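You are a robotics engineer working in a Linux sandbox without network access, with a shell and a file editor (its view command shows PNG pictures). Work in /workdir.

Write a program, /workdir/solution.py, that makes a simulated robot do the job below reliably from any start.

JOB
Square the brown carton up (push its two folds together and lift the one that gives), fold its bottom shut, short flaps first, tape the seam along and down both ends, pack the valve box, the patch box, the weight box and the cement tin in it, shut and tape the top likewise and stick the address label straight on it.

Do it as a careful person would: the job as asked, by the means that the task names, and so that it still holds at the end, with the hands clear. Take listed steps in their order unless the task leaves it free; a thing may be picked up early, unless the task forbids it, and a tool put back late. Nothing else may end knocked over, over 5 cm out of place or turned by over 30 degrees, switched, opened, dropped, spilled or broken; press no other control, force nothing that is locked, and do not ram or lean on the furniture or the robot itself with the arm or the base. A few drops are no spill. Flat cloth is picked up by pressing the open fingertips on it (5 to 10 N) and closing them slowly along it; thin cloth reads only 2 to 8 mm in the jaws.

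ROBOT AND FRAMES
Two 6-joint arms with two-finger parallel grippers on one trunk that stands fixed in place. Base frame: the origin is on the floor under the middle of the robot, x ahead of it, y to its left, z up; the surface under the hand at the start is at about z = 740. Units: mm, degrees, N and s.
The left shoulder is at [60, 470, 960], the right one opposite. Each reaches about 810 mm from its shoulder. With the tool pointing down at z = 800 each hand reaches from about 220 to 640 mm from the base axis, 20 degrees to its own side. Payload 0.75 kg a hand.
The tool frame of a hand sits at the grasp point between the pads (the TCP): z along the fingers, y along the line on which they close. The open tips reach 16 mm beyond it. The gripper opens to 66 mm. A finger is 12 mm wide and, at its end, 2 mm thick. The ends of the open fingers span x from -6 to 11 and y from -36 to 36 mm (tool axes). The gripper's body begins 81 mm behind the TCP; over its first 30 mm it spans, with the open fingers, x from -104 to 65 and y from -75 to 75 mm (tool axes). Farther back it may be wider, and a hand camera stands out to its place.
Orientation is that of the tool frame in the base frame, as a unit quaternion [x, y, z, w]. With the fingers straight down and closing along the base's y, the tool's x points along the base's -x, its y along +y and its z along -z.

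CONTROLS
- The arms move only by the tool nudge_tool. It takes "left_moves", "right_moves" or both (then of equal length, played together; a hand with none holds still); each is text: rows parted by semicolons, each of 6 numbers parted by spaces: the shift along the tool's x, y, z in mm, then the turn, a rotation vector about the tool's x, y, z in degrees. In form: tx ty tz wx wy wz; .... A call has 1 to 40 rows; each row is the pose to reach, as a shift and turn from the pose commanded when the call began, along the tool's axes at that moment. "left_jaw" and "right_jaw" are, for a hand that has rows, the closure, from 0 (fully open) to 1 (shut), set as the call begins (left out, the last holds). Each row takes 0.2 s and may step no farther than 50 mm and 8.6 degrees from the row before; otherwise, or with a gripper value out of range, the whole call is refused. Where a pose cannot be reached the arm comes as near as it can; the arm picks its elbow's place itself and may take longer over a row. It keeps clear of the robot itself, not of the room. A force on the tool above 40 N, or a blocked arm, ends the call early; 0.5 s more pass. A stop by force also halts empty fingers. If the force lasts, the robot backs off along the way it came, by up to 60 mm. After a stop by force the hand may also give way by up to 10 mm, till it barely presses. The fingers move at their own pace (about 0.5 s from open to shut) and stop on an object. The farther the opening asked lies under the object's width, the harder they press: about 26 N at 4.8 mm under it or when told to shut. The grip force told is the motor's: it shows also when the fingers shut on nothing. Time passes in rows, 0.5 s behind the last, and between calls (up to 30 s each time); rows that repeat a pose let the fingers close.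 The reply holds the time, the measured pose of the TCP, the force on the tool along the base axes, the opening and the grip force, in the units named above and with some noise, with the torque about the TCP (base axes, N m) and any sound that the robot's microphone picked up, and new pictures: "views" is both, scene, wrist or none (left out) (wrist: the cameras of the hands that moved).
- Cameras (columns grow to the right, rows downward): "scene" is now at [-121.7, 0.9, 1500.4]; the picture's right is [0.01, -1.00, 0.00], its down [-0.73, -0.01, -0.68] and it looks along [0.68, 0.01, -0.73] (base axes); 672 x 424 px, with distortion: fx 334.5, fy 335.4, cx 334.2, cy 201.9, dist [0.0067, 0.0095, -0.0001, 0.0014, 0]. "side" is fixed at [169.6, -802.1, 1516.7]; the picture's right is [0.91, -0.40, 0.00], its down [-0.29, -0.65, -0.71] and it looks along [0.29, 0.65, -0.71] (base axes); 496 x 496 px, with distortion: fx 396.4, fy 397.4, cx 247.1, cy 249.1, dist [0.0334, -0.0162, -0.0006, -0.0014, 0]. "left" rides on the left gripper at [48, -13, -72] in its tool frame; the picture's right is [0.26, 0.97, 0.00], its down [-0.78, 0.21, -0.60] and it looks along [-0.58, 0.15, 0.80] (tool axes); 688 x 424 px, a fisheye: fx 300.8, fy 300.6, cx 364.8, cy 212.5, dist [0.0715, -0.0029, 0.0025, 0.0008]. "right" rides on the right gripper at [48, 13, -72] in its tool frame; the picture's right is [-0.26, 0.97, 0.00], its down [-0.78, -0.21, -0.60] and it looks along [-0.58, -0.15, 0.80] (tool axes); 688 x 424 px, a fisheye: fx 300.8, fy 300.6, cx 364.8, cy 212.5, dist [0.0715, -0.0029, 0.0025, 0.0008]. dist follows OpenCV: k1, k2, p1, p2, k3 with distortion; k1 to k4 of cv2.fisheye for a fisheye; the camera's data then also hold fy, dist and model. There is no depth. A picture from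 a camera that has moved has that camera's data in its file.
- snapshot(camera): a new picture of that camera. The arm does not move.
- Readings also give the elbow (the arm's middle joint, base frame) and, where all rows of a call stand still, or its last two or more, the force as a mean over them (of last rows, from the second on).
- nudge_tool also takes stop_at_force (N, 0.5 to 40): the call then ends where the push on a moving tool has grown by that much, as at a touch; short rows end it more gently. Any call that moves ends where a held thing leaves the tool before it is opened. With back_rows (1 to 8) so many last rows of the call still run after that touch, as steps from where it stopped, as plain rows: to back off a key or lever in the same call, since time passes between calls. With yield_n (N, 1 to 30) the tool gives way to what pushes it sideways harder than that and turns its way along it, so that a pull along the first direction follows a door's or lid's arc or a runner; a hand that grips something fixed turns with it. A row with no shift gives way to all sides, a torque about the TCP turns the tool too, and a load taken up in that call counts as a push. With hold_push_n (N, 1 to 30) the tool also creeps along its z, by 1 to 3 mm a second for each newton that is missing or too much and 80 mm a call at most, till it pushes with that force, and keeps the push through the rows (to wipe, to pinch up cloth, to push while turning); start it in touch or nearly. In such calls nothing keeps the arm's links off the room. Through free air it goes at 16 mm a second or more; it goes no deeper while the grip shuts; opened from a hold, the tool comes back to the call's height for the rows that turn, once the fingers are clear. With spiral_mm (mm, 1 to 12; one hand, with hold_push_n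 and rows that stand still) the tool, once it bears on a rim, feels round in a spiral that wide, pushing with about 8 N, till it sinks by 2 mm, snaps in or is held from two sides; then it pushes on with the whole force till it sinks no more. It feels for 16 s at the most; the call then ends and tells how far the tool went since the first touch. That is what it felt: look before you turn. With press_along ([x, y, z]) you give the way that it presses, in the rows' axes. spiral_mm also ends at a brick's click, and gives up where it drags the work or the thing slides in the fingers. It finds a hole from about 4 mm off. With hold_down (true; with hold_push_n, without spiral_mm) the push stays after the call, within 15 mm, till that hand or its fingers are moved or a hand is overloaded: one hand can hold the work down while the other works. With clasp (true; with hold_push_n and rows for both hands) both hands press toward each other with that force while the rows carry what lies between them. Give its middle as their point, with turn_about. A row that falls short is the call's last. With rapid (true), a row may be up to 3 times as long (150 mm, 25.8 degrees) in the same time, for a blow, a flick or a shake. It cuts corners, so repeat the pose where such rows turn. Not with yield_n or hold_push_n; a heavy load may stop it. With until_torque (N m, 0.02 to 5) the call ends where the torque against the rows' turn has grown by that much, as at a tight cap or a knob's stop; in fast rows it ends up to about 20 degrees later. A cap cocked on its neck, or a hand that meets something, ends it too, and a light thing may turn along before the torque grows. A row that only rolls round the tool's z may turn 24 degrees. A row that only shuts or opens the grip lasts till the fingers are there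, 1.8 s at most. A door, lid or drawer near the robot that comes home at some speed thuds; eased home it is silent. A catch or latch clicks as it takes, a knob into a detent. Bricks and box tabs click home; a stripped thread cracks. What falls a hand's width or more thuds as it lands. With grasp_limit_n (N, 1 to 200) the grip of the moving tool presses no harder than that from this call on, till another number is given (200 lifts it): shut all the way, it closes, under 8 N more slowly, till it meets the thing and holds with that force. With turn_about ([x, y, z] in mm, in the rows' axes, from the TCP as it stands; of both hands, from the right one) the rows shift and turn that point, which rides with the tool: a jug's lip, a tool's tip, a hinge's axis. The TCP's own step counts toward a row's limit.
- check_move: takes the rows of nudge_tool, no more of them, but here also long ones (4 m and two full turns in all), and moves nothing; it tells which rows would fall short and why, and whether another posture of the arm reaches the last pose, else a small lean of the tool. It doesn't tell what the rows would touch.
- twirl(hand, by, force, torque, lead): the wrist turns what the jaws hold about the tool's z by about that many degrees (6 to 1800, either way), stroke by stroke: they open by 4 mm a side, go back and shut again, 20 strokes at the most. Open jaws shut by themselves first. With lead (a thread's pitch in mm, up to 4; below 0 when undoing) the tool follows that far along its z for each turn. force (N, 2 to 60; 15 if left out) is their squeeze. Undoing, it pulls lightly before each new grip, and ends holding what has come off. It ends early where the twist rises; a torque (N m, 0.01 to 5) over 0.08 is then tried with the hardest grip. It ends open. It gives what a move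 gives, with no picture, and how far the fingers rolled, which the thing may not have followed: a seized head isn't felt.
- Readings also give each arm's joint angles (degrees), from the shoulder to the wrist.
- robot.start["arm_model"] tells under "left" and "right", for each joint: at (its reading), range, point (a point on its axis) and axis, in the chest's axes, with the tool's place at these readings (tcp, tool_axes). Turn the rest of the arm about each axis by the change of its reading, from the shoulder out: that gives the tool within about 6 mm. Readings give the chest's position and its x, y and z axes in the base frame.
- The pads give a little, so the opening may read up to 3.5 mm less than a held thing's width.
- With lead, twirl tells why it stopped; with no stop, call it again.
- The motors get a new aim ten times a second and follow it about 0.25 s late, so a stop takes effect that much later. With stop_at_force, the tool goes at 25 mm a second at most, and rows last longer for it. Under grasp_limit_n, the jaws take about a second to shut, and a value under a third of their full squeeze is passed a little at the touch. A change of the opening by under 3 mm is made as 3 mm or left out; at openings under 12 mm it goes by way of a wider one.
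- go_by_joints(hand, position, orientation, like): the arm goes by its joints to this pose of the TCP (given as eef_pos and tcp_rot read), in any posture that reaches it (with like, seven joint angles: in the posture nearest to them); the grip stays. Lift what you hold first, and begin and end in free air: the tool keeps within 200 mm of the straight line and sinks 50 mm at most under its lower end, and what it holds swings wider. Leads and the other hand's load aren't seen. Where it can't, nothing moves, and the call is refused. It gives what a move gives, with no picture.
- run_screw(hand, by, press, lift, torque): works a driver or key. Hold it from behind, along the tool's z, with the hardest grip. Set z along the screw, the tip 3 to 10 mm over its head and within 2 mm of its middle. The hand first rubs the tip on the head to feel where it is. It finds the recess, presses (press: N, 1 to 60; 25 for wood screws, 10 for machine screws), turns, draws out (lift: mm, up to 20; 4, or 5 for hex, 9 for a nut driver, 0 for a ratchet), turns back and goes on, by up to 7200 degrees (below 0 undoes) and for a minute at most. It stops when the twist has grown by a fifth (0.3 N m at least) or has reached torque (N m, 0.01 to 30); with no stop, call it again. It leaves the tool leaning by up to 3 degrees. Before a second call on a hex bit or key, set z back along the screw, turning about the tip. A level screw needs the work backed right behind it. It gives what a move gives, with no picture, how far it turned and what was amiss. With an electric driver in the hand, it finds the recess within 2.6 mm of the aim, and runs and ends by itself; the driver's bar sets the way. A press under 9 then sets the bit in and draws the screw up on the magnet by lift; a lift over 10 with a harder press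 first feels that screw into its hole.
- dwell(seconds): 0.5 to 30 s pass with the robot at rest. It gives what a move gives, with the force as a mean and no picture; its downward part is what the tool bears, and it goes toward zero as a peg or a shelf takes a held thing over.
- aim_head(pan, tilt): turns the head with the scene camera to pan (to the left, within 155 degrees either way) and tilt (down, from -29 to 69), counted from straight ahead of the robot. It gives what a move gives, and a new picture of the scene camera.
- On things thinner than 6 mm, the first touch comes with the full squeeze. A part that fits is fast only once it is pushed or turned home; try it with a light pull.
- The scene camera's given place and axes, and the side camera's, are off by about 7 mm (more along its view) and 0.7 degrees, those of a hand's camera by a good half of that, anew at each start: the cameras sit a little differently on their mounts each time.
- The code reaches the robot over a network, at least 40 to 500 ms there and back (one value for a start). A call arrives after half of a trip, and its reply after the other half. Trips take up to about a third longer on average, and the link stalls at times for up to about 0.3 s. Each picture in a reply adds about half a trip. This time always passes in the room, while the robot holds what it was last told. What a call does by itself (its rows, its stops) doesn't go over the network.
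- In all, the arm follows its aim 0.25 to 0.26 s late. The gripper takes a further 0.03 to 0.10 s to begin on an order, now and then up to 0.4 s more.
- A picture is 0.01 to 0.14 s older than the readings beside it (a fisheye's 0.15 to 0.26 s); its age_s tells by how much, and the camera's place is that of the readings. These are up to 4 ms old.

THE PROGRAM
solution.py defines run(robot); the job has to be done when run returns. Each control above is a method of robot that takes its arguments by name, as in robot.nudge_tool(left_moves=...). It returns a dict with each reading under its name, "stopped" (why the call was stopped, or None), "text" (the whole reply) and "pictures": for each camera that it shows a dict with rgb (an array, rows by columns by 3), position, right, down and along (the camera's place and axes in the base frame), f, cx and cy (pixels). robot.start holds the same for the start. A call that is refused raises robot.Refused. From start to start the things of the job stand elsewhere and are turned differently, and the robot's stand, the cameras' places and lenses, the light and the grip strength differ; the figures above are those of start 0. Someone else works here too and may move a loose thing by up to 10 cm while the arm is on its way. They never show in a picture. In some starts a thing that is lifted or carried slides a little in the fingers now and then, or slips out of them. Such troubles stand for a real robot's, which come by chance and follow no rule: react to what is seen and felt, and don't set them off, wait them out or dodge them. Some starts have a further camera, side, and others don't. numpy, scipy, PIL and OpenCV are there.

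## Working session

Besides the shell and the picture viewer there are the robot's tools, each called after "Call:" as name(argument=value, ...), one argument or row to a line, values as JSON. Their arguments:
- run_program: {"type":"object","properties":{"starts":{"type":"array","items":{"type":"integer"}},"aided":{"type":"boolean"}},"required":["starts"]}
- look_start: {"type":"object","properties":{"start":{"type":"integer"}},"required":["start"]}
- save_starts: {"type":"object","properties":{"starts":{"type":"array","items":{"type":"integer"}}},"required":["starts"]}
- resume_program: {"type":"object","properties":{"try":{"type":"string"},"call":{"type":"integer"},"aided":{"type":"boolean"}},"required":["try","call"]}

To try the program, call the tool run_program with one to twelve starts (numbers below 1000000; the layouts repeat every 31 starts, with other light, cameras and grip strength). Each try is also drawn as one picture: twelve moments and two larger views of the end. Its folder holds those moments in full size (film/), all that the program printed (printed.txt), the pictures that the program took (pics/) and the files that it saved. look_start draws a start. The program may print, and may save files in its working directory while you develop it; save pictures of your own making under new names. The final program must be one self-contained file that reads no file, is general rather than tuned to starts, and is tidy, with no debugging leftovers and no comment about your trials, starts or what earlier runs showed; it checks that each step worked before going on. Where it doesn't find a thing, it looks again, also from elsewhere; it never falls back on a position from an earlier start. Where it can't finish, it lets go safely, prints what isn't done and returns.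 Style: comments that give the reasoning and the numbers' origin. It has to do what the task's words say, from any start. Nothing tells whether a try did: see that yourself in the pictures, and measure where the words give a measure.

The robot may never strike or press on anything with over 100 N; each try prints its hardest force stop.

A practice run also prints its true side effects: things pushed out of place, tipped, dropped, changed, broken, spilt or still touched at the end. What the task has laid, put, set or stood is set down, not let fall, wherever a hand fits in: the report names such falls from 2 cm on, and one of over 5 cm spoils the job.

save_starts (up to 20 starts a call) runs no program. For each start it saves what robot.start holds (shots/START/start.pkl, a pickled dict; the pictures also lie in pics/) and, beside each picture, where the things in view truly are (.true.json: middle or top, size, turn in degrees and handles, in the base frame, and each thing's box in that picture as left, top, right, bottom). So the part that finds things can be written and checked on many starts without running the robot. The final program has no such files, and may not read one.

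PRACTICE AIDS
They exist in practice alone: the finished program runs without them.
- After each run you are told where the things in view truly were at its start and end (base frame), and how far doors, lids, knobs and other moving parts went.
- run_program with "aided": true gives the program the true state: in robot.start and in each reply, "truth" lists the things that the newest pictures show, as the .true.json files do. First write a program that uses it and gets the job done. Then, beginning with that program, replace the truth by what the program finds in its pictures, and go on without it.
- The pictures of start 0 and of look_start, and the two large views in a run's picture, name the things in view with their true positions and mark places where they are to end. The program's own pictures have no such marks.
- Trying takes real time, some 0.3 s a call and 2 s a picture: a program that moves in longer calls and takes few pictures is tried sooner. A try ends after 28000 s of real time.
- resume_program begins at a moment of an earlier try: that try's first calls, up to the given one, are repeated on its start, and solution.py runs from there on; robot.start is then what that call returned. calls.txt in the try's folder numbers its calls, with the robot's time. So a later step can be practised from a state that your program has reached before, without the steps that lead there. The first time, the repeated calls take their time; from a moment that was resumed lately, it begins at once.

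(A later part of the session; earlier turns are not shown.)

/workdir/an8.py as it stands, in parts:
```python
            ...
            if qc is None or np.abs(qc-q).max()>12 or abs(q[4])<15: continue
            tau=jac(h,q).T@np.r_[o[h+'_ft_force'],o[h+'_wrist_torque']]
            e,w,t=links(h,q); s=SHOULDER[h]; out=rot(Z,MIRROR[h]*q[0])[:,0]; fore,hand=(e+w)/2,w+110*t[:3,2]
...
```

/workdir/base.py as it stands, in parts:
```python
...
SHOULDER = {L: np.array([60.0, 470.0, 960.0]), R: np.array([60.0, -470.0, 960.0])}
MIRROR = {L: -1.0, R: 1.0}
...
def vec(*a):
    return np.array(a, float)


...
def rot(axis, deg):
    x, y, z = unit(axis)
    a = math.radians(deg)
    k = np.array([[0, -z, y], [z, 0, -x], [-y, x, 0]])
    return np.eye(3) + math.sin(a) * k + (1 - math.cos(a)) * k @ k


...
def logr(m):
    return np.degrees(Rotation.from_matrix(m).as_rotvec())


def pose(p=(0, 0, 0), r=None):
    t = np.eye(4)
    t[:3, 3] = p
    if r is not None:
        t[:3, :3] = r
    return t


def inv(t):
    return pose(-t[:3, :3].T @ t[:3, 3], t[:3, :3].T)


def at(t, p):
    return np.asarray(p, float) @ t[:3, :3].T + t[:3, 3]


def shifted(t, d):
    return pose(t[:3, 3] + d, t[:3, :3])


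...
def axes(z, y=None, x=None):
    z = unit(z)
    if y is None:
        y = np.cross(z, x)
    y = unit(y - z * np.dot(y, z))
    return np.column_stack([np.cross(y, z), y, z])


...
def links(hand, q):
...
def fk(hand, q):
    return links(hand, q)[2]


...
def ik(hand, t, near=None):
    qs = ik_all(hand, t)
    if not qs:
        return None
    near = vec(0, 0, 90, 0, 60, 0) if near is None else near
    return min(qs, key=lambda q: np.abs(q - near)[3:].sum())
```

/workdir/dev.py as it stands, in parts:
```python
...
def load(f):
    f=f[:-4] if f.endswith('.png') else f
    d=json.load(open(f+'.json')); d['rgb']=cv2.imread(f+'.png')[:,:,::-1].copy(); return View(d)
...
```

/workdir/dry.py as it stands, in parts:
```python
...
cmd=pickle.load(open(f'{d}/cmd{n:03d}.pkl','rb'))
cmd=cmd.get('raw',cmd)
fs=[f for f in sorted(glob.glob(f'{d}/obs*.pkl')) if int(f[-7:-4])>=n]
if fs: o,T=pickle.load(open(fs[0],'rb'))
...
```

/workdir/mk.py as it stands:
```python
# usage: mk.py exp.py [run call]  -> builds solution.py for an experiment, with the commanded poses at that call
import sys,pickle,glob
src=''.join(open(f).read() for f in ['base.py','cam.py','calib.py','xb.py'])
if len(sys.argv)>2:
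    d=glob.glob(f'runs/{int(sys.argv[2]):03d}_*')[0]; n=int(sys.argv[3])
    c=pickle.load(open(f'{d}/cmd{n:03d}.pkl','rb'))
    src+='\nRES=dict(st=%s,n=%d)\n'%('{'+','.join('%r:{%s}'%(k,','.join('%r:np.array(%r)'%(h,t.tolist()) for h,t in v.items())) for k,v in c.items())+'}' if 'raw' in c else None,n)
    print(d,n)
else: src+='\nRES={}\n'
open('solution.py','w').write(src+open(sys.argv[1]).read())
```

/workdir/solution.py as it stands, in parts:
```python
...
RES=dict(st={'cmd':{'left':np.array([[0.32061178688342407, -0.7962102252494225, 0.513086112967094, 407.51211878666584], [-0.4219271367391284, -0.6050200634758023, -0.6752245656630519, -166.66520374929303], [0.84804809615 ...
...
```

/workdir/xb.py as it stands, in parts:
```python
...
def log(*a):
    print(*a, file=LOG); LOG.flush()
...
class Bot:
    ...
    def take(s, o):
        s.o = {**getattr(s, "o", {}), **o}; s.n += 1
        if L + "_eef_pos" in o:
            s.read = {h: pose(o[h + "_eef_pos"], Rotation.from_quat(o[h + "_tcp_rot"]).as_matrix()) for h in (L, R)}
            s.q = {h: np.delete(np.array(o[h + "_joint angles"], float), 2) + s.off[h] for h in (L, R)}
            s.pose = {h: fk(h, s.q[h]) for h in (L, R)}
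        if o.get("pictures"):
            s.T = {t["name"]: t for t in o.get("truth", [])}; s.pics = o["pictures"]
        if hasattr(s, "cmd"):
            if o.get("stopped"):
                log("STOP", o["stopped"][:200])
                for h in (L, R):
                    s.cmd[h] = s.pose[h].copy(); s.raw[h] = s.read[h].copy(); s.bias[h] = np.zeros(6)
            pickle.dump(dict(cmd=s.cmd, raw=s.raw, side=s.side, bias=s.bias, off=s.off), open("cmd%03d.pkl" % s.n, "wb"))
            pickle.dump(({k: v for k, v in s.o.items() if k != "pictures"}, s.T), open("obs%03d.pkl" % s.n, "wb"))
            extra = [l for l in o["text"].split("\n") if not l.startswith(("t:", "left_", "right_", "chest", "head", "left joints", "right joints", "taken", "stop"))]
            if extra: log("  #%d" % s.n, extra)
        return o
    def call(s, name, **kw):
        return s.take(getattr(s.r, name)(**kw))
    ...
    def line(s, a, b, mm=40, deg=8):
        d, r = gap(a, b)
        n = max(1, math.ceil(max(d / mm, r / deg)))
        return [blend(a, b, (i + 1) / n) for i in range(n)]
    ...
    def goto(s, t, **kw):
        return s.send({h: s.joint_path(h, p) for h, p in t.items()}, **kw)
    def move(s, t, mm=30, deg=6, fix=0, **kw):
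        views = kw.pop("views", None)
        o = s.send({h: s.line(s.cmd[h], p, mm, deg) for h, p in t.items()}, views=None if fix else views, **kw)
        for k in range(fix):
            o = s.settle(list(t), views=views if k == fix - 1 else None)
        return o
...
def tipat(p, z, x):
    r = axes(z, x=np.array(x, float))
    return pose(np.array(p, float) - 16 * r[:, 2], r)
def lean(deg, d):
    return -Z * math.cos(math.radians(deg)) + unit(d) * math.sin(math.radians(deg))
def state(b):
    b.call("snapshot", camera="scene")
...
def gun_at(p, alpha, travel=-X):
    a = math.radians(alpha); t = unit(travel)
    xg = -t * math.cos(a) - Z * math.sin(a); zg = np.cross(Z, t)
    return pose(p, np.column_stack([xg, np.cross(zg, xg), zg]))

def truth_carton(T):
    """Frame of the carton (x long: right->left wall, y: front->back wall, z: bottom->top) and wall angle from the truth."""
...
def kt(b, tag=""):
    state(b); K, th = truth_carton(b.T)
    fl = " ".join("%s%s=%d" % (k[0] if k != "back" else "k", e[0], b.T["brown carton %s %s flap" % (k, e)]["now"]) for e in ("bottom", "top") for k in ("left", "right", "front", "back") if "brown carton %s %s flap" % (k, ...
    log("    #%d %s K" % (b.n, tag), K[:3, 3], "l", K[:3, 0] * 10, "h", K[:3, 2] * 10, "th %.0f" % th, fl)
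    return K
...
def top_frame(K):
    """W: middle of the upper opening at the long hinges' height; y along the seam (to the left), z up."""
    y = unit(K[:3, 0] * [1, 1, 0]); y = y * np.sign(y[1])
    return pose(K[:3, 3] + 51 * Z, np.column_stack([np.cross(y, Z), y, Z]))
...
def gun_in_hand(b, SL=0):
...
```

```bash
cd /workdir && cat exp24.py && cat cur/log.txt | cut -c1-220 && cat cam.py calib.py
```

```text
def run(robot):
    b = Bot(robot, **RES)
    W = top_frame(kt(b)); H = pose((-197, 30, -13.3), axes(lean(48, X), -Y))
    P = lambda s, z, beta: W @ gun_at((3, s, z), beta, Y) @ H
    def rep(tag):
        g = inv(W) @ b.pose[R] @ inv(H)
        state(b); K, _ = truth_carton(b.T); H2 = gun_in_hand(b, -1)
        log("#%d %s roller" % (b.n, tag), g[:3, 3], b.o["right_grip_width"], "true", (inv(top_frame(K)) @ b.pose[R] @ inv(H2))[:3, 3], "K", K[:3, 3])
    b.move({L: shifted(b.cmd[L], -15 * Z)}, mm=5); b.rep("", [L])
    b.move({R: P(-170, -30, 120)}); b.move({R: P(-170, -12, 135)}); b.move({R: P(-105, -12, 135)}, mm=5); rep("in")
    b.move({R: P(-105, 20, 135)}, mm=5); rep("up")
    b.move({R: P(-145, 20, 130)}, mm=8); b.move({R: P(-140, 38, 115)}, mm=8); b.move({R: P(-112, 35, 85)}, mm=8); rep("over")
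    b.move({R: P(-112, -4, 85)}, mm=5); rep("top")
    b.move({R: P(-60, -2, 80)}, mm=8); rep("top")
    assert b.o["right_grip_width"] < 24
    side = lambda z: W @ tipat((62, 60, z), lean(48, vec(-1, -1, 0)), vec(1, 1, 0))
    b.move({L: shifted(b.cmd[L], at(W, (0, 80, 90)) - W[:3, 3])}, left_jaw=1)
    b.move({L: shifted(b.cmd[L], at(W, (40, 70, 10)) - W[:3, 3])})
    enter(b, L, [side(50), side(-35)]); b.move({L: side(15)}); b.move({L: side(-35)}, mm=8); b.rep("side", [L])
    b.move({R: P(40, -2, 65)}, mm=10, deg=2); rep("top")
    b.move({R: P(122, -6, 45)}, mm=8, deg=2); rep("end")
    b.move({R: P(155, 4, 35)}, mm=6, deg=2); rep("off")
    b.move({R: P(150, -25, 28)}, mm=6, deg=2); rep("down")
    for s in (125, 112, 100):
        b.move({R: P(s, -25, 28)}, mm=4); rep("press")
    b.call("snapshot", camera="left")
    b.move({R: P(140, -45, 40)}, mm=6, deg=3); rep("off")
    b.move({R: P(140, -50, 58)}, mm=6, deg=3); rep("tilt")
    b.move({R: P(190, -40, 58)}, mm=6, deg=3); rep("away")
    b.move({R: P(200, 50, 58)}, mm=10, deg=3); rep("away"); b.call("snapshot", camera="side")
    #202  K [ 425.2 -190.   876.1] l [-6.  8.  0.] h [ -0.  -0. -10.] th 89 lb=89 rb=89 fb=90 kb=90 ft=0
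#203  l at [ 411.1 -171.3  942.8] err [ 3.6 -4.6 42.1] [-3.7 -2.3 -0.4] F [2.2, -9.8, 16.9] w 65.7 0.0
  #206 ['heard: rip']
   gun phi 48.3 slip 6.6 tcp in gun [-196.    29.7  -13.8] tilt 91
#207 in roller [  -1.2 -119.9  -25.4] 23.8 true [  -0.6 -136.1  -42.1] K [ 425.2 -190.   876.1]
  #208 ['heard: rip, rip']
   gun phi 48.3 slip 8.2 tcp in gun [-195.8   28.7  -13.8] tilt 92
#209 up roller [  -1.3 -116.7    5.2] 23.8 true [  -0.8 -137.7  -15.5] K [ 425.2 -190.   876.1]
   gun phi 47.5 slip 1.1 tcp in gun [-200.4   30.   -14.6] tilt 88
#213 over roller [  -0.5 -110.5   28.2] 21.8 true [  -3.6 -114.7   24.8] K [ 425.2 -190.   876.1]
  #214 ['heard: rip']
   gun phi 44.7 slip -0.3 tcp in gun [-198.6   29.1  -13.7] tilt 89
#215 top roller [   9.8 -111.7   14.6] 21.8 true [  -2.1 -111.8   13.8] K [ 425.2 -190.   876.1]
  #216 ['heard: rip']
   gun phi 44.8 slip -0.1 tcp in gun [-198.1   30.   -13.9] tilt 89
#217 top roller [  7.5 -65.9  14.2] 21.8 true [ -4.2 -65.5  13.7] K [ 425.2 -190.   876.1]
  #218 ['heard: rip']
   enter left [ 46.1  54.9  27.8  39.   68.2 -57.1] [ 46.1  55.4  43.2  44.6  56.3 -69. ]
#222 side l at [445.  -99.8 949.3] err [ 4.9 -6.8 46.5] [-4.7 -1.9  0.7] F [18.1, -19.2, 25.3] w 0.0 17.4
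  #223 ['heard: rip']
   gun phi 39.7 slip 7.6 tcp in gun [-195.3   31.3  -13.1] tilt 81
#224 top roller [ 4.2 33.9  2.2] 23.4 true [-21.4 -40.8  16. ] K [ 392.6 -148.5  876.1]
  #225 ['heard: snap']
   gun phi 34.1 slip 7.0 tcp in gun [-195.3   30.7  -11.7] tilt 74
#226 end roller [  0.5 119.5  -6.8] 23.4 true [-45.8  54.3  16. ] K [ 392.6 -148.5  876.1]
   gun phi 33.6 slip 4.0 tcp in gun [-197.    30.9  -12.2] tilt 78
#228 off roller [  0.4 154.6   1.7] 22.4 true [-49.9  98.8  17.1] K [ 392.6 -148.5  876.1]
   gun phi 29.7 slip 9.8 tcp in gun [-195.9   31.8  -12. ] tilt 74
#230 down roller [  2.4 145.3 -18.9] 24.1 true [-59.2  86.4  16.7] K [ 392.6 -148.5  876.1]
   gun phi 26.6 slip 9.8 tcp in gun [-196.3   31.5  -10.8] tilt 72
#232 press roller [  2.3 122.9 -22.5] 24.1 true [-67.7  66.8  15.1] K [ 392.6 -148.5  876.1]
   gun phi 25.5 slip 9.8 tcp in gun [-195.7   31.6  -10.9] tilt 70
#234 press roller [  2.5 109.9 -23.1] 24.1 true [-70.3  55.2  15.4] K [ 392.6 -148.5  876.1]
   gun phi 25.6 slip 9.7 tcp in gun [-195.6   31.    -9.9] tilt 70
#236 press roller [  1.4  98.7 -23.3] 24.1 true [-69.7  43.9  15.3] K [ 392.6 -148.5  876.1]
   gun phi 19.4 slip 13.6 tcp in gun [-194.8   31.7  -11. ] tilt 63
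#239 off roller [  0.4 134.5 -40.4] 25.1 true [-90.1  72.3  15.6] K [ 392.6 -148.5  876.1]
   gun phi 13.1 slip 13.4 tcp in gun [-193.2   30.4  -11.3] tilt 55
#241 tilt roller [  3.4 137.1 -44.9] 25.1 true [-96.6  64.3  16.7] K [ 385.6 -153.5  876.1]
   gun phi 16.9 slip -1.6 tcp in gun [-195.7   28.2  -13.9] tilt 58
#243 away roller [ -1.6 193.7 -47.8] 20.8 true [-108.7  159.3  -16.4] K [ 394.8 -146.7  876.1]
   gun phi 17.0 slip -1.4 tcp in gun [-196.6   27.3  -14.7] tilt 58
#245 away roller [ -1.4 205.7  42.9] 20.8 true [-109.7  169.8   74.5] K [ 394.8 -146.7  876.1]


class View:
    """One picture with its camera model."""

    def __init__(self, pic):
        self.rgb = pic["rgb"]
        u, _, vt = np.linalg.svd(np.column_stack([pic["right"], pic["down"], pic["along"]]))
        self.pose = pose(pic["position"], u @ vt)
        self.f = vec(pic["f"], pic.get("fy", pic["f"]))
        self.c = vec(pic["cx"], pic["cy"])
        self.k = np.array(pic.get("dist", np.zeros(5)), float)
        self.fisheye = pic.get("model") == "fisheye"

    @property
    def eye(self):
        return self.pose[:3, 3]

    def _bend(self, a):
        k = self.k
        return a * (1 + k[0] * a ** 2 + k[1] * a ** 4 + k[2] * a ** 6 + k[3] * a ** 8)

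    def _warp(self, x, y):
        k = self.k
        r2 = np.minimum(x * x + y * y, 4.0)
        g = 1 + k[0] * r2 + k[1] * r2 ** 2 + k[4] * r2 ** 3
        return (x * g + 2 * k[2] * x * y + k[3] * (r2 + 2 * x * x),
                y * g + k[2] * (r2 + 2 * y * y) + 2 * k[3] * x * y)

    def pixel(self, points):
        p = at(inv(self.pose), points)
        x, y, z = p[..., 0], p[..., 1], p[..., 2]
        if self.fisheye:
            r = np.hypot(x, y) + 1e-9
            g = self._bend(np.minimum(np.arctan2(r, z), 1.7)) / r
            u, v = x * g, y * g
        else:
            z = np.maximum(z, 1.0)
            u, v = self._warp(x / z, y / z)
        return np.stack([u, v], -1) * self.f + self.c

    def ray(self, pixels):
        m = (np.asarray(pixels, float) - self.c) / self.f
        u, v = m[..., 0], m[..., 1]
        if self.fisheye:
            r = np.hypot(u, v) + 1e-9
            a = r.copy()
            for _ in range(12):
                a = a - 0.8 * (self._bend(a) - r)
            d = np.stack([u / r * np.sin(a), v / r * np.sin(a), np.cos(a)], -1)
        else:
            x, y = u.copy(), v.copy()
            for _ in range(8):
                a, b = self._warp(x, y)
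                x, y = x + u - a, y + v - b
            d = np.stack([x, y, np.ones_like(x)], -1)
            d /= np.linalg.norm(d, axis=-1, keepdims=True)
        return d @ self.pose[:3, :3].T

    def on_plane(self, pixels, point, normal=Z):
        d = self.ray(pixels)
        return self.eye + d * (np.dot(np.subtract(point, self.eye), normal) / (d @ normal))[..., None]

    def at_height(self, pixels, z):
        return self.on_plane(pixels, vec(0, 0, z))

    def sample(self, points, image=None):
        uv = self.pixel(points).astype(np.float32)
        return cv2.remap(self.rgb if image is None else image, uv[..., 0], uv[..., 1], cv2.INTER_LINEAR)


SURVEY = ((330, 330, 960, 0.0, 0.0, -60), (450, 380, 930, 0.6, -0.2, 0), (460, 200, 1000, 0.5, 0.9, 60),
          (300, 170, 930, 0.1, 0.7, -50), (380, 150, 1010, 0.0, 0.3, 40), (500, 280, 980, 0.9, 0.4, -40),
          (300, 400, 900, 0.3, 0.5, 70), (400, 260, 900, -0.1, 0.0, 10))


def survey_pose(hand, k):
    x, y, z, ahead, inward, roll = SURVEY[k]
    m = MIRROR[hand]
    return pose((x, -m * y, z), axes(vec(ahead, m * inward, -1), Y) @ rot(Z, m * roll))


def small(p):
    return pose(p[:3], rotv(p[3:6]))


class Calibration:
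    def __init__(self, x=None):
        self.x = np.zeros(30) if x is None else np.array(x, float)

    def offsets(self, hand):
        return self.x[:6] if hand == L else self.x[12:18]

    def camera(self, name, given, q):
        if name == "scene":
            return given @ small(self.x[24:])
        p = self.x[:12] if name == L else self.x[12:24]
        return fk(name, q + p[:6]) @ inv(fk(name, q)) @ given @ small(p[6:])

    def fit(self, shots):
        """shots: (camera name, view as given, joint readings)."""
        sift = cv2.SIFT_create(1500, contrastThreshold=0.02)
        found = []
        for name, view, _ in shots:
            points, words = sift.detectAndCompute(cv2.cvtColor(view.rgb, cv2.COLOR_RGB2GRAY), None)
            found.append((view.ray([p.pt for p in points]) @ view.pose[:3, :3], words))
        first, second, rays_a, rays_b = [], [], [], []
        for i in range(len(shots)):
            for j in range(i):
                pairs = [a for a, b in cv2.BFMatcher().knnMatch(found[i][1], found[j][1], k=2) if a.distance < 0.75 * b.distance]
                a, b = found[i][0][[p.queryIdx for p in pairs]], found[j][0][[p.trainIdx for p in pairs]]
                keep = (a[:, 2] > 0.3) & (b[:, 2] > 0.3) & (np.linalg.norm(a - b, axis=1) > 0.01)
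                a, b = a[keep], b[keep]
                if len(a) < 15:
                    continue
                agree = cv2.findEssentialMat(a[:, :2] / a[:, 2:], b[:, :2] / b[:, 2:], np.eye(3), cv2.RANSAC, 0.999, 0.004)[1]
                keep = np.flatnonzero(agree.ravel()) if agree is not None else []
                if len(keep) >= 12:
                    keep = keep[::1 + len(keep) // 80]
                    first += [i] * len(keep)
                    second += [j] * len(keep)
                    rays_a.append(a[keep])
                    rays_b.append(b[keep])
        rays_a, rays_b = np.vstack(rays_a), np.vstack(rays_b)
        arm = [0.7] * 3 + [4.0] * 3 + [4.0] * 3 + [0.3] * 3
        spread = np.array(arm + arm + [6.0] * 3 + [0.6] * 3)

        def misses(x):
            c = np.array([Calibration(x).camera(name, view.pose, q) for name, view, q in shots])
            a = np.einsum("nij,nj->ni", c[first, :3, :3], rays_a)
            b = np.einsum("nij,nj->ni", c[second, :3, :3], rays_b)
            base = c[second, :3, 3] - c[first, :3, 3]
            na, nb = np.cross(base, a), np.cross(base, b)
            return 300 * np.sum(na * b, 1) / np.sqrt(np.sum(na * na + nb * nb, 1))

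        for scale in (8.0, 2.0, 0.5):
            self.x = least_squares(lambda x: np.r_[scale * np.arcsinh(misses(x) / scale) if scale > 4 else
                                                   scale * np.tanh(misses(x) / scale / 2) * 2, 0.7 * x / spread],
                                   self.x, max_nfev=20).x
        e = np.abs(misses(self.x))
        kinds = [tuple(sorted((shots[i][0][0], shots[j][0][0]))) for i, j in zip(first, second)]
        self.report = {"".join(k): (int(sum(a == k for a in kinds)), round(float(np.median(e[[a == k for a in kinds]])), 2)) for k in set(kinds)}
        return float(np.median(e))
```

```bash
cd /workdir && for f in exp2.py exp9.py exp15.py exp18.py exp22.py exp12.py; do echo "#### $f"; cat $f; done; cat dev.py mont.py lt.py
```

```text
#### exp2.py
def run(robot):
    b = Bot(robot)
    b.call("aim_head", pan=-5, tilt=55)
    yl, yr = 107, -303
    tl = tipat((393, yl + 28, 746), lean(22, -Y), Y)
    tr = tipat((391, yr - 18, 746), lean(25, Y), -Y)
    b.goto({L: shifted(tl, 120 * Z), R: shifted(tr, 120 * Z)})
    b.move({L: shifted(tl, 20 * Z), R: shifted(tr, 20 * Z)}, fix=1); b.rep()
    for k in range(8):
        b.move({L: shifted(b.cmd[L], -4 * Z), R: shifted(b.cmd[R], -4 * Z)}); b.rep("down")
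    zt = b.pose[R][2, 3]
    b.move({L: shifted(b.cmd[L], 4 * Z)})
    y0 = tr[1, 3]
    for h in (0, 3, 5, 7):
        t = pose((tr[0, 3], y0, zt + h), tr[:3, :3])
        b.move({R: t}, mm=8, fix=2); b.rep("h%d" % h, [R])
        for k in range(14):
            dz = np.clip(zt + h - b.pose[R][2, 3], -2, 2)
            b.move({R: shifted(b.cmd[R], 6 * Y + dz * Z)}, mm=3)
            if b.o["right_ft_force"][1] < -24 or b.o["stopped"]: break
        b.call("snapshot", camera="right"); b.rep("pushed"); b.carton()
        y0 = b.pose[R][1, 3] - 10
        c = b.cmd[R].copy()
        b.move({R: shifted(c, 45 * Z + 3 * Y)}, mm=5, views="scene"); b.rep("lifted", [R]); b.carton()
        if b.T.get("brown carton left wall", {}).get("now", 2) > 4: break
        b.move({R: c}, mm=8)
#### exp9.py
def run(robot):
    b = Bot(robot, **RES)
    K = kt(b)
    l = K[:3, 0]
    def at_(a, r=60, gap=3.5):
        return {R: tipat(flap_tip(K, -X, -1, a, r, gap), lean(45, l), l), L: tipat(flap_tip(K, X, -1, a, r, gap), lean(45, -l), -l)}
    def arc(angles, *more):
        ts = [at_(a) for a in angles] + list(more)
        return b.send({h: b.line(b.cmd[h], ts[0][h]) + [t[h] for t in ts[1:]] for h in (L, R)})
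    arc(np.arange(0, 41, 10))
    for hold in (0.5, 0.5, 0.5, 10, 30, 30):
        arc(np.arange(50, 131, 8)); b.call("dwell", seconds=hold); kt(b, "held %g" % hold)
        arc(np.arange(120, 39, -8)); kt(b, "released")
    for k in range(2):
        b.call("dwell", seconds=15); kt(b, "later")
#### exp15.py
def run(robot):
    b = Bot(robot, **RES)
    b.goto({L: shifted(b.cmd[L], vec(0, 120, 100)), R: shifted(b.cmd[R], vec(0, -40, 120))}, left_jaw=0)
    W = top_frame(kt(b))
    wedge = lambda z: W @ tipat((5, 0, z), lean(10, X), -X)
    def pinch(s, e, a, depth=22, up=1):
        ar = math.radians(a); d = vec(-s * math.sin(ar), 0, math.cos(ar))
        return W @ tipat(long_pt(s, a, 66, e * (120 - depth), 0), -e * Y, up * d)
    A = lambda a, depth=22: pinch(1, 1, a, depth)
    B = lambda a, depth=22: pinch(-1, -1, a, depth, -1)
    b.goto({R: wedge(110)}, right_jaw=0)
    enter(b, L, [A(0, -40)] + [A(a) for a in range(0, 91, 10)])
    b.move({R: wedge(45)}, fix=1)
    b.move({R: wedge(-16)}, mm=6)
    b.jaw(R, b.o["right_grip_width"] - 2.5, 2)
    b.move({R: wedge(-33)}, mm=4); b.rep("wedged", [R]); W = top_frame(kt(b))
    b.move({L: A(0)}, mm=15, views="wrist"); b.jaw(L, 0); b.rep("pinch", [L]); kt(b)
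    through(b, [{L: A(a)} for a in range(0, 26, 5)]); kt(b); b.rep("25")
    through(b, [{L: A(a)} for a in range(30, 56, 5)]); kt(b); b.rep("55")
    b.jaw(R, 10); kt(b)
    b.move({R: shifted(b.cmd[R], -130 * b.cmd[R][:3, 2])}, mm=15); kt(b)
    through(b, [{L: A(a)} for a in range(60, 96, 5)]); W = top_frame(kt(b)); b.rep("95", [L])
    b.move({R: shifted(b.cmd[R], vec(0, -160, 0))}, right_jaw=0)
    enter(b, R, [B(0, -40)] + [B(a) for a in range(0, 91, 10)])
    b.move({R: B(0)}, mm=15); b.jaw(R, 0); b.rep("pinch", [R]); kt(b)
    through(b, [{R: B(a)} for a in range(0, 46, 5)]); kt(b); b.rep("45")
    through(b, [{R: B(a)} for a in range(50, 96, 5)]); kt(b); b.rep("95"); b.call("snapshot", camera="side")
    b.call("dwell", seconds=3)
    b.send({L: [A(a) for a in range(90, 44, -5)], R: [B(a) for a in range(90, 44, -5)]}); kt(b)
    b.send({L: [A(45)] * 3, R: [B(45)] * 3}, left_jaw=J(30), right_jaw=J(30)); kt(b)
    b.move({L: A(45, -40), R: B(45, -40)}, mm=15); kt(b)
#### exp18.py
def run(robot):
    b = Bot(robot, **RES)
    b.goto({L: shifted(b.cmd[L], vec(0, 120, 100)), R: shifted(b.cmd[R], vec(0, -40, 120))}, left_jaw=0)
    W = top_frame(kt(b))
    wedge = lambda z: W @ tipat((5, 0, z), lean(10, X), -X)
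    def pinch(s, e, a, depth=22, up=1):
        ar = math.radians(a); d = vec(-s * math.sin(ar), 0, math.cos(ar))
        return W @ tipat(long_pt(s, a, 66, e * (120 - depth), 0), -e * Y, up * d)
    A = lambda a, depth=22: pinch(1, 1, a, depth, -1)
    B = lambda a, depth=22: pinch(-1, -1, a, depth, -1)
    b.goto({R: wedge(110)}, right_jaw=0)
    W1 = pose((430, -185, 927), rot(Z, 38)); enter(b, L, [A(0, -40)] + [A(a) for a in list(range(0, 91, 10)) + [70, 45]] + [blend(W, W1, f) @ inv(W) @ A(45) for f in np.linspace(0, 1, 8)])
    b.move({R: wedge(45)}, fix=1)
    b.move({R: wedge(-16)}, mm=6)
    b.jaw(R, b.o["right_grip_width"] - 2.5, 2)
    b.move({R: wedge(-33)}, mm=4); b.rep("wedged", [R]); W = top_frame(kt(b))
    b.move({L: A(0)}, mm=15); b.jaw(L, 0); b.rep("pinch", [L]); kt(b)
    through(b, [{L: A(a)} for a in range(0, 26, 5)]); b.rep("25")
    through(b, [{L: A(a)} for a in range(30, 56, 5)]); b.rep("55")
    b.jaw(R, 10); kt(b)
    b.move({R: shifted(b.cmd[R], -130 * b.cmd[R][:3, 2])}, mm=15); kt(b)
    through(b, [{L: A(a)} for a in range(60, 86, 5)]); W = top_frame(kt(b)); b.rep("95", [L])
    b.move({R: shifted(b.cmd[R], vec(0, -160, 0))}, right_jaw=0)
    enter(b, R, [B(0, -40)] + [B(a) for a in range(0, 91, 10)])
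    b.move({R: B(0)}, mm=15); b.jaw(R, 0); b.rep("pinch", [R]); kt(b)
    through(b, [{R: B(a)} for a in range(0, 46, 5)]); b.rep("45")
    through(b, [{R: B(a)} for a in range(50, 86, 5)]); b.rep("95")
    b.call("dwell", seconds=3)
    b.send({L: [A(a) for a in range(80, 44, -5)], R: [B(a) for a in range(80, 44, -5)]}); kt(b)
    b.jaw(R, 30); b.move({R: pinch(-1, -1, 45, -40, -1)}, mm=15)
    b.move({R: shifted(b.cmd[R], vec(0, -10, 80))}, right_jaw=J(50)); b.jump(R, pose((400, -430, 950), axes(lean(30, X), -Y)))
    W1 = pose((430, -185, 927), rot(Z, 38))
    rel = inv(W) @ b.cmd[L]
    b.send({L: [blend(W, W1, f) @ rel for f in np.linspace(0, 1, 16)[1:]]}); W = top_frame(kt(b))
    b.jaw(L, 30); b.move({L: A(45, -40)}, mm=15)
    hold = lambda z: W @ tipat((0, 85, z), lean(45, -Y), -Y)
    b.move({L: shifted(b.cmd[L], vec(0, 20, 50))}, left_jaw=0)
    enter(b, L, [hold(90), hold(40), hold(-10)])
    b.move({L: hold(55)}); b.move({L: hold(-14)}, mm=8); b.rep("hold", [L]); W = top_frame(kt(b))
    G = gun_frame(dict(centre=[493, -432, 769], yaw=31)); H = grip2(35, -192); g = G @ H
    enter(b, R, [shifted(g, 110 * Z), g])
    b.move({R: shifted(g, 40 * Z)}, fix=1); b.move({R: g}, mm=10, fix=1); b.rep("at", [R])
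    b.jaw(R, 0); b.rep("shut", [R])
    for dz in (40, 50, 60, 60):
        b.move({R: shifted(b.cmd[R], dz * Z)}, mm=10, views="scene"); b.rep("lift", [R]); H = gun_in_hand(b)
    b.call("snapshot", camera="side"); b.call("snapshot", camera="right")
#### exp22.py
def run(robot):
    b = Bot(robot, **RES)
    W = top_frame(kt(b))
    G = gun_frame(dict(centre=[493, -432, 769], yaw=31)); g = G @ pose((-194, 34, -9), axes(lean(49, X), -Y))
    b.move({R: shifted(b.cmd[R], vec(-70, -60, 60))})
    b.goto({R: shifted(g, vec(-30, -40, 260))})
    b.move({R: shifted(g, 50 * Z)})
    b.move({R: shifted(g, 0 * Z)}, mm=6)
    b.jaw(R, 50); b.move({R: shifted(g, 120 * Z)})
    b.goto({R: look(R, at(W, (-90, -240, 50)), at(W, (0, -122, -100)), -Z)}, views="wrist", right_jaw=0)
#### exp12.py
def run(robot):
    b = Bot(robot)
    shots = []
    for k in range(len(SURVEY)):
        b.goto({h: survey_pose(h, k) for h in (L, R)}, views="wrist")
        shots += [(h, View(b.pics[h]), b.q[h]) for h in (L, R)]
        if k == 1:
            b.call("aim_head", pan=-8, tilt=52); b.call("dwell", seconds=0.5); b.call("snapshot", camera="scene"); shots.append(("scene", View(b.pics["scene"]), None)); T = b.T
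    c = Calibration(); t0 = time.time()
    log(c.fit(shots), c.report, time.time() - t0); log(c.x)
    pickle.dump(([(n, {k: v for k, v in vars(v).items()}, q) for n, v, q in shots], c.x, T), open("shots.pkl", "wb"))
exec(open('/workdir/base.py').read()); exec(open('/workdir/cam.py').read())
import json,glob,pickle,os,sys
from lt import truth,start
np.set_printoptions(precision=1,suppress=True,linewidth=200)
def load(f):
    f=f[:-4] if f.endswith('.png') else f
    d=json.load(open(f+'.json')); d['rgb']=cv2.imread(f+'.png')[:,:,::-1].copy(); return View(d)
def ortho(v,z,x0,x1,y0,y1,s=2.0,grid=20):
    xs=np.arange(x1,x0,-1/s); ys=np.arange(y1,y0,-1/s)
    P=np.stack(np.broadcast_arrays(xs[:,None],ys[None,:],z*1.0),-1)
    im=v.sample(P)[:,:,::-1].copy()
    if grid:
        for x in range(int(np.ceil(x0/grid)*grid),int(x1),grid):
            r=min(int((x1-x)*s),im.shape[0]-1); im[r,::3]=(255,255,0); cv2.putText(im,str(x),(0,r),0,0.35,(0,255,255),1)
        for k,y in enumerate(range(int(np.ceil(y0/grid)*grid),int(y1),grid)):
            c=min(int((y1-y)*s),im.shape[1]-1); im[::3,c]=(255,255,0); cv2.putText(im,str(y),(c-12,10+10*(k%2)),0,0.35,(0,255,255),1)
    return im
def save(ims,name='a',cols=None):
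    cols=cols or len(ims)
    h=max(i.shape[0] for i in ims); w=max(i.shape[1] for i in ims)
    ims=[cv2.copyMakeBorder(i,0,h-i.shape[0],0,w-i.shape[1],0) for i in ims]
    while len(ims)%cols: ims.append(np.zeros((h,w,3),np.uint8))
    cv2.imwrite(f'/workdir/v/{name}.png',np.vstack([np.hstack(ims[k:k+cols]) for k in range(0,len(ims),cols)]))
import sys,cv2,numpy as np
# usage: mont.py out cols scale files...
out,cols,sc=sys.argv[1],int(sys.argv[2]),float(sys.argv[3])
ims=[]
for f in sys.argv[4:]:
    crop=None
    if ':' in f: f,c=f.split(':'); crop=[int(v) for v in c.split(',')]
    im=cv2.imread(f)
    if crop: im=im[crop[1]:crop[3],crop[0]:crop[2]]
    im=cv2.resize(im,None,fx=sc,fy=sc,interpolation=cv2.INTER_CUBIC if sc>1 else cv2.INTER_AREA)
    cv2.putText(im,f.split('/')[-1][:-4],(2,12),0,0.45,(0,255,255),1); ims.append(im)
h=max(i.shape[0] for i in ims); w=max(i.shape[1] for i in ims)
ims=[cv2.copyMakeBorder(i,0,h-i.shape[0],0,w-i.shape[1],0) for i in ims]
while len(ims)%cols: ims.append(np.zeros((h,w,3),np.uint8))
cv2.imwrite(out,np.vstack([np.hstack(ims[k:k+cols]) for k in range(0,len(ims),cols)]))
import json,pickle,glob
def truth(i):
    T={}
    for f in glob.glob(f'/workdir/shots/{i}/pics/*.true.json'):
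        for t in json.load(open(f))['things']: T[t['name']]=t
    return T
def start(i): return pickle.load(open(f'/workdir/shots/{i}/start.pkl','rb'))
```

```bash
cd /workdir && python3 mont.py v/a.png 2 1.0 start0/pics/000_scene.png start0/pics/000_side.png && ls runs | tail -3 && ls cur/ cur/film cur/pics | tr '\n' ' ' | cut -c1-1500
```

```text
060_start8
061_start8
062_start8
cur/: calls.txt cmd202.pkl cmd203.pkl cmd204.pkl cmd205.pkl cmd206.pkl cmd207.pkl cmd208.pkl cmd209.pkl cmd210.pkl cmd211.pkl cmd212.pkl cmd213.pkl cmd214.pkl cmd215.pkl cmd216.pkl cmd217.pkl cmd218.pkl cmd219.pkl cmd220.pkl cmd221.pkl cmd222.pkl cmd223.pkl cmd224.pkl cmd225.pkl cmd226.pkl cmd227.pkl cmd228.pkl cmd229.pkl cmd230.pkl cmd231.pkl cmd232.pkl cmd233.pkl cmd234.pkl cmd235.pkl cmd236.pkl cmd237.pkl cmd238.pkl cmd239.pkl cmd240.pkl cmd241.pkl cmd242.pkl cmd243.pkl cmd244.pkl cmd245.pkl cmd246.pkl film film.png log.txt obs202.pkl obs203.pkl obs204.pkl obs205.pkl obs206.pkl obs207.pkl obs208.pkl obs209.pkl obs210.pkl obs211.pkl obs212.pkl obs213.pkl obs214.pkl obs215.pkl obs216.pkl obs217.pkl obs218.pkl obs219.pkl obs220.pkl obs221.pkl obs222.pkl obs223.pkl obs224.pkl obs225.pkl obs226.pkl obs227.pkl obs228.pkl obs229.pkl obs230.pkl obs231.pkl obs232.pkl obs233.pkl obs234.pkl obs235.pkl obs236.pkl obs237.pkl obs238.pkl obs239.pkl obs240.pkl obs241.pkl obs242.pkl obs243.pkl obs244.pkl obs245.pkl obs246.pkl pics printed.txt solution.py  cur/film: 00_312s.png 01_322s.png 02_324s.png 03_335s.png 04_351s.png 05_355s.png 06_361s.png 07_363s.png 08_366s.png 09_371s.png 10_374s.png 11_377s.png  cur/pics: 253_scene.json 253_scene.png 258_scene.json 258_scene.png 260_scene.json 260_scene.png 264_scene.json 264_scene.png 266_scene.json 266_scene.png 268_scene.json 268_scene.png 275_scene.json 275_scene.png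 277_scene.json 277_scene.png 279_scene.json 279_scene.png 281_scene.json 2
```

View /workdir/v/a.png

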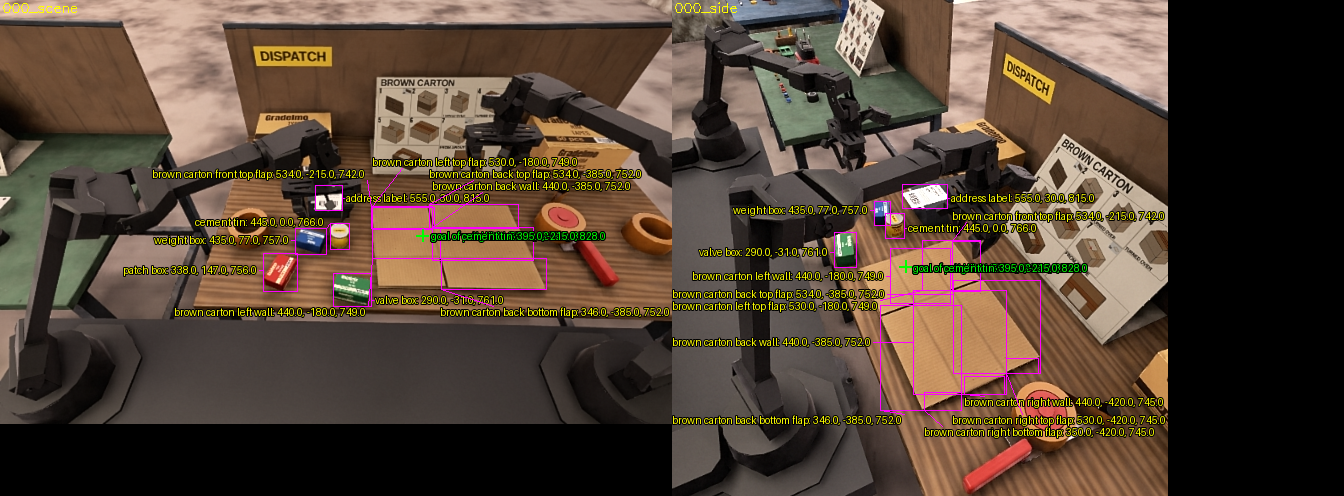

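```bash
cd /workdir && cat > an9.py <<'EOF'
exec(open('base.py').read())
import pickle,glob
np.set_printoptions(precision=3,suppress=True,linewidth=200)
def jac(h,q):
    t=fk(h,q); Jm=np.zeros((6,6))
    for j in range(6):
        d=np.zeros(6); d[j]=0.01; t2=fk(h,q+d)
        Jm[:3,j]=(t2[:3,3]-t[:3,3])/1000/math.radians(0.01); Jm[3:,j]=logr(t2[:3,:3]@t[:3,:3].T)/0.01
    return Jm
def grav(h,q):
    e,w,t=links(h,q); s=SHOULDER[h]; out=rot(Z,MIRROR[h]*q[0])[:,0]
    fore,hand=(e+w)/2,w+110*t[:3,2]
    return ((s+e)/2+fore+hand-3*s)@out/1000,(fore+hand-2*e)@out/1000
rows=[]
for d in sorted(glob.glob('runs/0[4-6]*')):
    for f in sorted(glob.glob(d+'/obs*.pkl')):
        o,T=pickle.load(open(f,'rb')); c=pickle.load(open(f.replace('obs','cmd'),'rb'))
        if 'raw' not in c or o.get('stopped'): continue
        for h in (L,R):
            q=np.delete(np.array(o[h+'_joint angles'],float),2); qc=ik(h,c['raw'][h],q)
            if qc is None or np.abs(qc-q).max()>15: continue
            w=np.r_[o[h+'_ft_force'],o[h+'_wrist_torque']]
            rows.append(np.r_[q-qc,jac(h,q).T@w,grav(h,q)])
A=np.unique(np.array(rows).round(3),axis=0); print(A.shape)
for j in range(6):
    M=np.column_stack([A[:,6+j],A[:,12],A[:,13],np.ones(len(A))])
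    x=least_squares(lambda x:M@x-A[:,j],np.zeros(4),loss='soft_l1',f_scale=0.1).x
    print(j+1,'deg/Nm, g2,g3,c',x,'res',np.median(np.abs(M@x-A[:,j])).round(3),'range',np.percentile(A[:,j],[1,50,99]))
EOF
python3 an9.py
```

```text
(614, 14)
1 deg/Nm, g2,g3,c [ 0.073  0.13  -0.26  -0.06 ] res 0.092 range [-1.386 -0.009  0.399]
2 deg/Nm, g2,g3,c [0.279 0.581 1.277 0.174] res 0.302 range [-2.447  0.468  3.475]
3 deg/Nm, g2,g3,c [ 0.128 -0.323  1.653 -0.122] res 0.181 range [-1.115 -0.042  1.573]
4 deg/Nm, g2,g3,c [ 0.582 -0.631 -0.48   0.701] res 0.299 range [-1.758 -0.201  2.029]
5 deg/Nm, g2,g3,c [ 0.024 -0.797 -1.781  1.437] res 0.298 range [-1.415 -0.029  0.751]
6 deg/Nm, g2,g3,c [ 3.781  0.632 -0.022 -0.604] res 0.223 range [-4.672 -0.018  3.759]
```

```bash
cd /workdir && cat >> an9.py <<'EOF'
im=np.full((600,900,3),255,np.uint8)
for j in range(6):
    x,y=A[:,6+j],A[:,j].copy()
    if j==1: y-=1.55*A[:,12]
    if j==2: y-=0.7*A[:,13]
    ox,oy=150+300*(j%3),150+300*(j//3); sx=140/np.percentile(np.abs(x),99.5); sy=140/np.percentile(np.abs(y),99.5)
    cv2.line(im,(ox-140,oy),(ox+140,oy),(200,200,200)); cv2.line(im,(ox,oy-140),(ox,oy+140),(200,200,200))
    for a,b in zip(x,y): cv2.circle(im,(int(ox+a*sx),int(oy-b*sy)),1,(255,0,0),-1)
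    cv2.putText(im,'j%d x%.2f y%.2f'%(j+1,140/sx,140/sy),(ox-140,oy-130),0,0.45,(0,0,0))
cv2.imwrite('v/a.png',im)
EOF
python3 an9.py >/dev/null
```

```text
(no output)
```

View /workdir/v/a.png

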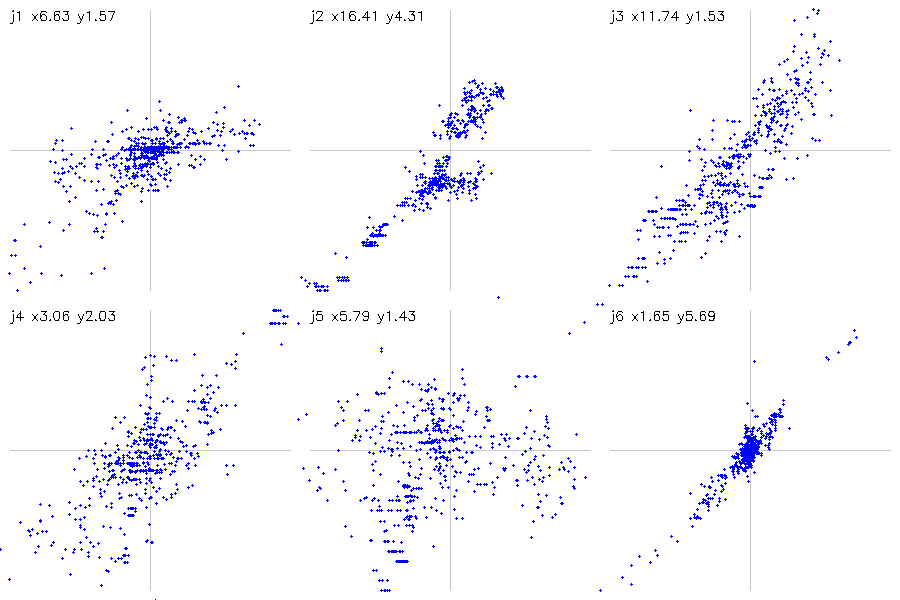

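```bash
cd /workdir && cat > exp25.py <<'EOF'
def run(robot):
    b = Bot(robot, **RES)
    W = top_frame(kt(b)); H = pose((-197, 30, -13.3), axes(lean(48, X), -Y))
    off = np.zeros(3)
    P = lambda s, z, beta: W @ gun_at(vec(0, s, z) + off, beta, Y) @ H
    def rep(tag):
        g = inv(W) @ b.pose[R] @ inv(H)
        state(b); K, _ = truth_carton(b.T); H2 = gun_in_hand(b, -1)
        log("#%d %s roller" % (b.n, tag), g[:3, 3], b.o["right_grip_width"], "true", (inv(top_frame(K)) @ b.pose[R] @ inv(H2))[:3, 3], "K", K[:3, 3], "off", off)
    def go(s, z, beta, **kw):
        b.move({R: P(s, z, beta)}, **kw)
        off[0] += 0.8 * (0 - (inv(W) @ b.pose[R] @ inv(H))[0, 3])
    off[0] = -5
    go(-55, -2, 80, mm=5); rep("top")
    b.move({L: shifted(b.cmd[L], 70 * Z)}, mm=15); rep("left up")
    side = lambda z: W @ tipat((62, 60, z), lean(48, vec(-1, -1, 0)), vec(1, 1, 0))
    b.move({L: shifted(b.cmd[L], at(W, (40, 100, 30)) - W[:3, 3])}, left_jaw=1)
    b.goto({L: side(50)}); b.move({L: side(15)}); b.move({L: side(-35)}, mm=8); b.rep("side", [L]); rep("side")
    for s, beta in ((-20, 75), (20, 68), (60, 60)):
        go(s, -2, beta, mm=10, deg=2)
    rep("top")
    go(95, -4, 52, mm=8, deg=2); go(122, -6, 45, mm=8, deg=2); rep("end")
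    go(155, 4, 35, mm=6, deg=2); rep("off")
    go(150, -25, 28, mm=6, deg=2); rep("down")
    for s in (125, 112, 100):
        go(s, -25, 28, mm=4); rep("press")
    b.call("snapshot", camera="left")
    b.move({R: P(140, -45, 40)}, mm=6, deg=3); rep("off")
    b.move({R: P(140, -50, 58)}, mm=6, deg=3); rep("tilt")
    b.move({R: P(190, -40, 58)}, mm=6, deg=3); rep("away")
    b.call("snapshot", camera="side")
EOF
python3 mk.py exp25.py 62 217 && python3 dry.py 62 217; rm -f v/a.png
```

```text
runs/062_start8 217
dry ok
```

Call:
resume_program(
  try="062_start8",
  call=217,
  aided=true,
)

```text
start 8: the program ran to its end; ended at 381 s after 35 calls; force stops 0; side effects: depot carton back bottom is still touched; depot gun is still touched; picture: runs/063_start8/film.png
truly, at the start (base frame, mm): brown carton middle [393.0, -13.0, 742.0], turned -90.0 degrees; valve box middle [305.0, 192.0, 761.0], turned -29.0 degrees; brown carton inside top [349.0, -13.0, 828.0], turned -90.0 degrees; patch box middle [346.0, 364.0, 756.0], turned -57.0 degrees; weight box middle [446.0, 322.0, 757.0], turned -13.0 degrees; cement tin middle [467.0, 173.0, 766.0], turned -117.0 degrees; address label middle [568.0, 277.0, 815.0], turned -107.0 degrees; brown carton left wall middle [394.0, 22.0, 749.0], turned to 2.0 degrees (shut 90.0, open 0.0); brown carton left bottom flap middle [304.0, 23.0, 749.0], turned to 0.0 degrees (shut 90.0, open 0.0); brown carton front bottom flap middle [300.0, -12.0, 742.0], turned to 0.0 degrees (shut 90.0, open 0.0); brown carton left top flap middle [484.0, 21.0, 749.0], turned to 0.0 degrees (shut 90.0, open 0.0); brown carton front top flap middle [487.0, -14.0, 742.0], turned to 0.0 degrees (shut 90.0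, open 0.0); brown carton back wall middle [392.0, -183.0, 752.0], turned to 178.0 degrees (shut 90.0, open 0.0); brown carton back bottom flap middle [298.0, -182.0, 752.0], turned to 0.0 degrees (shut 90.0, open 0.0); spare tape roll middle [470.0, 450.0, 764.0], turned -90.0 degrees; brown carton back top flap middle [486.0, -184.0, 752.0], turned to 0.0 degrees (shut 90.0, open 0.0)
truly, at the end (base frame, mm): brown carton middle [355.0, -242.0, 876.0], turned -53.0 degrees; valve box middle [299.0, 193.0, 761.0], turned -28.0 degrees; brown carton inside top [424.0, -189.0, 921.0], turned -53.0 degrees; patch box middle [346.0, 364.0, 756.0], turned -57.0 degrees; weight box middle [446.0, 322.0, 757.0], turned -13.0 degrees; cement tin middle [482.0, 173.0, 766.0], turned -120.0 degrees; address label middle [568.0, 277.0, 815.0], turned -107.0 degrees; brown carton back bottom flap middle [460.0, -165.0, 927.0], turned to 90.3 degrees (shut 90.0, open 0.0); brown carton left bottom flap middle [377.0, -128.0, 923.0], turned to 90.0 degrees (shut 90.0, open 0.0); red tape gun middle [283.0, -14.0, 1020.0], turned -58.0 degrees; brown carton back wall middle [495.0, -139.0, 876.0], turned to 91.1 degrees (shut 90.0, open 0.0); brown carton left wall middle [351.0, -93.0, 876.0], turned to 88.9 degrees (shut 90.0, open 0.0); brown carton front bottom flap middle [389.0, -216.0, 927.0], turned to 90.2 degrees (shut 90.0, open 0.0); brown carton back top flap middle [494.0, -139.0, 783.0], turned to 0.5 degrees (shut 90.0, open 0.0); brown carton left top flap middle [351.0, -93.0, 787.0], turned to -0.1 degrees (shut 90.0, open 0.0); brown carton right wall middle [498.0, -287.0, 876.0], turned to 88.9 degrees (shut 90.0, open 0.0)
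truly, parts that move: brown carton left wall turns from 90 (shut) to 0 (open) degrees: 2 at the start, 2 to 89 on the way, 88.9 at the end; brown carton left bottom flap turns from 90 (shut) to 0 (open) degrees: 0 at the start, 0 to 90 on the way, 90 at the end; brown carton front bottom flap turns from 90 (shut) to 0 (open) degrees: 0 at the start, 0 to 90.3 on the way, 90.2 at the end; brown carton left top flap turns from 90 (shut) to 0 (open) degrees: 0 at the start, -0.1 to 0 on the way, -0.1 at the end; brown carton front top flap turns from 90 (shut) to 0 (open) degrees: 0 at the start, 0 to 0.9 on the way, 0.9 at the end; brown carton back wall turns from 90 (shut) to 0 (open) degrees: 178 at the start, 91 to 178 on the way, 91.1 at the end; brown carton back bottom flap turns from 90 (shut) to 0 (open) degrees: 0 at the start, 0 to 90.3 on the way, 90.3 at the end; brown carton back top flap turns from 90 (shut) to 0 (open) degrees: 0 at the start, 0 to 0.7 on the way, 0.5 at the end
```

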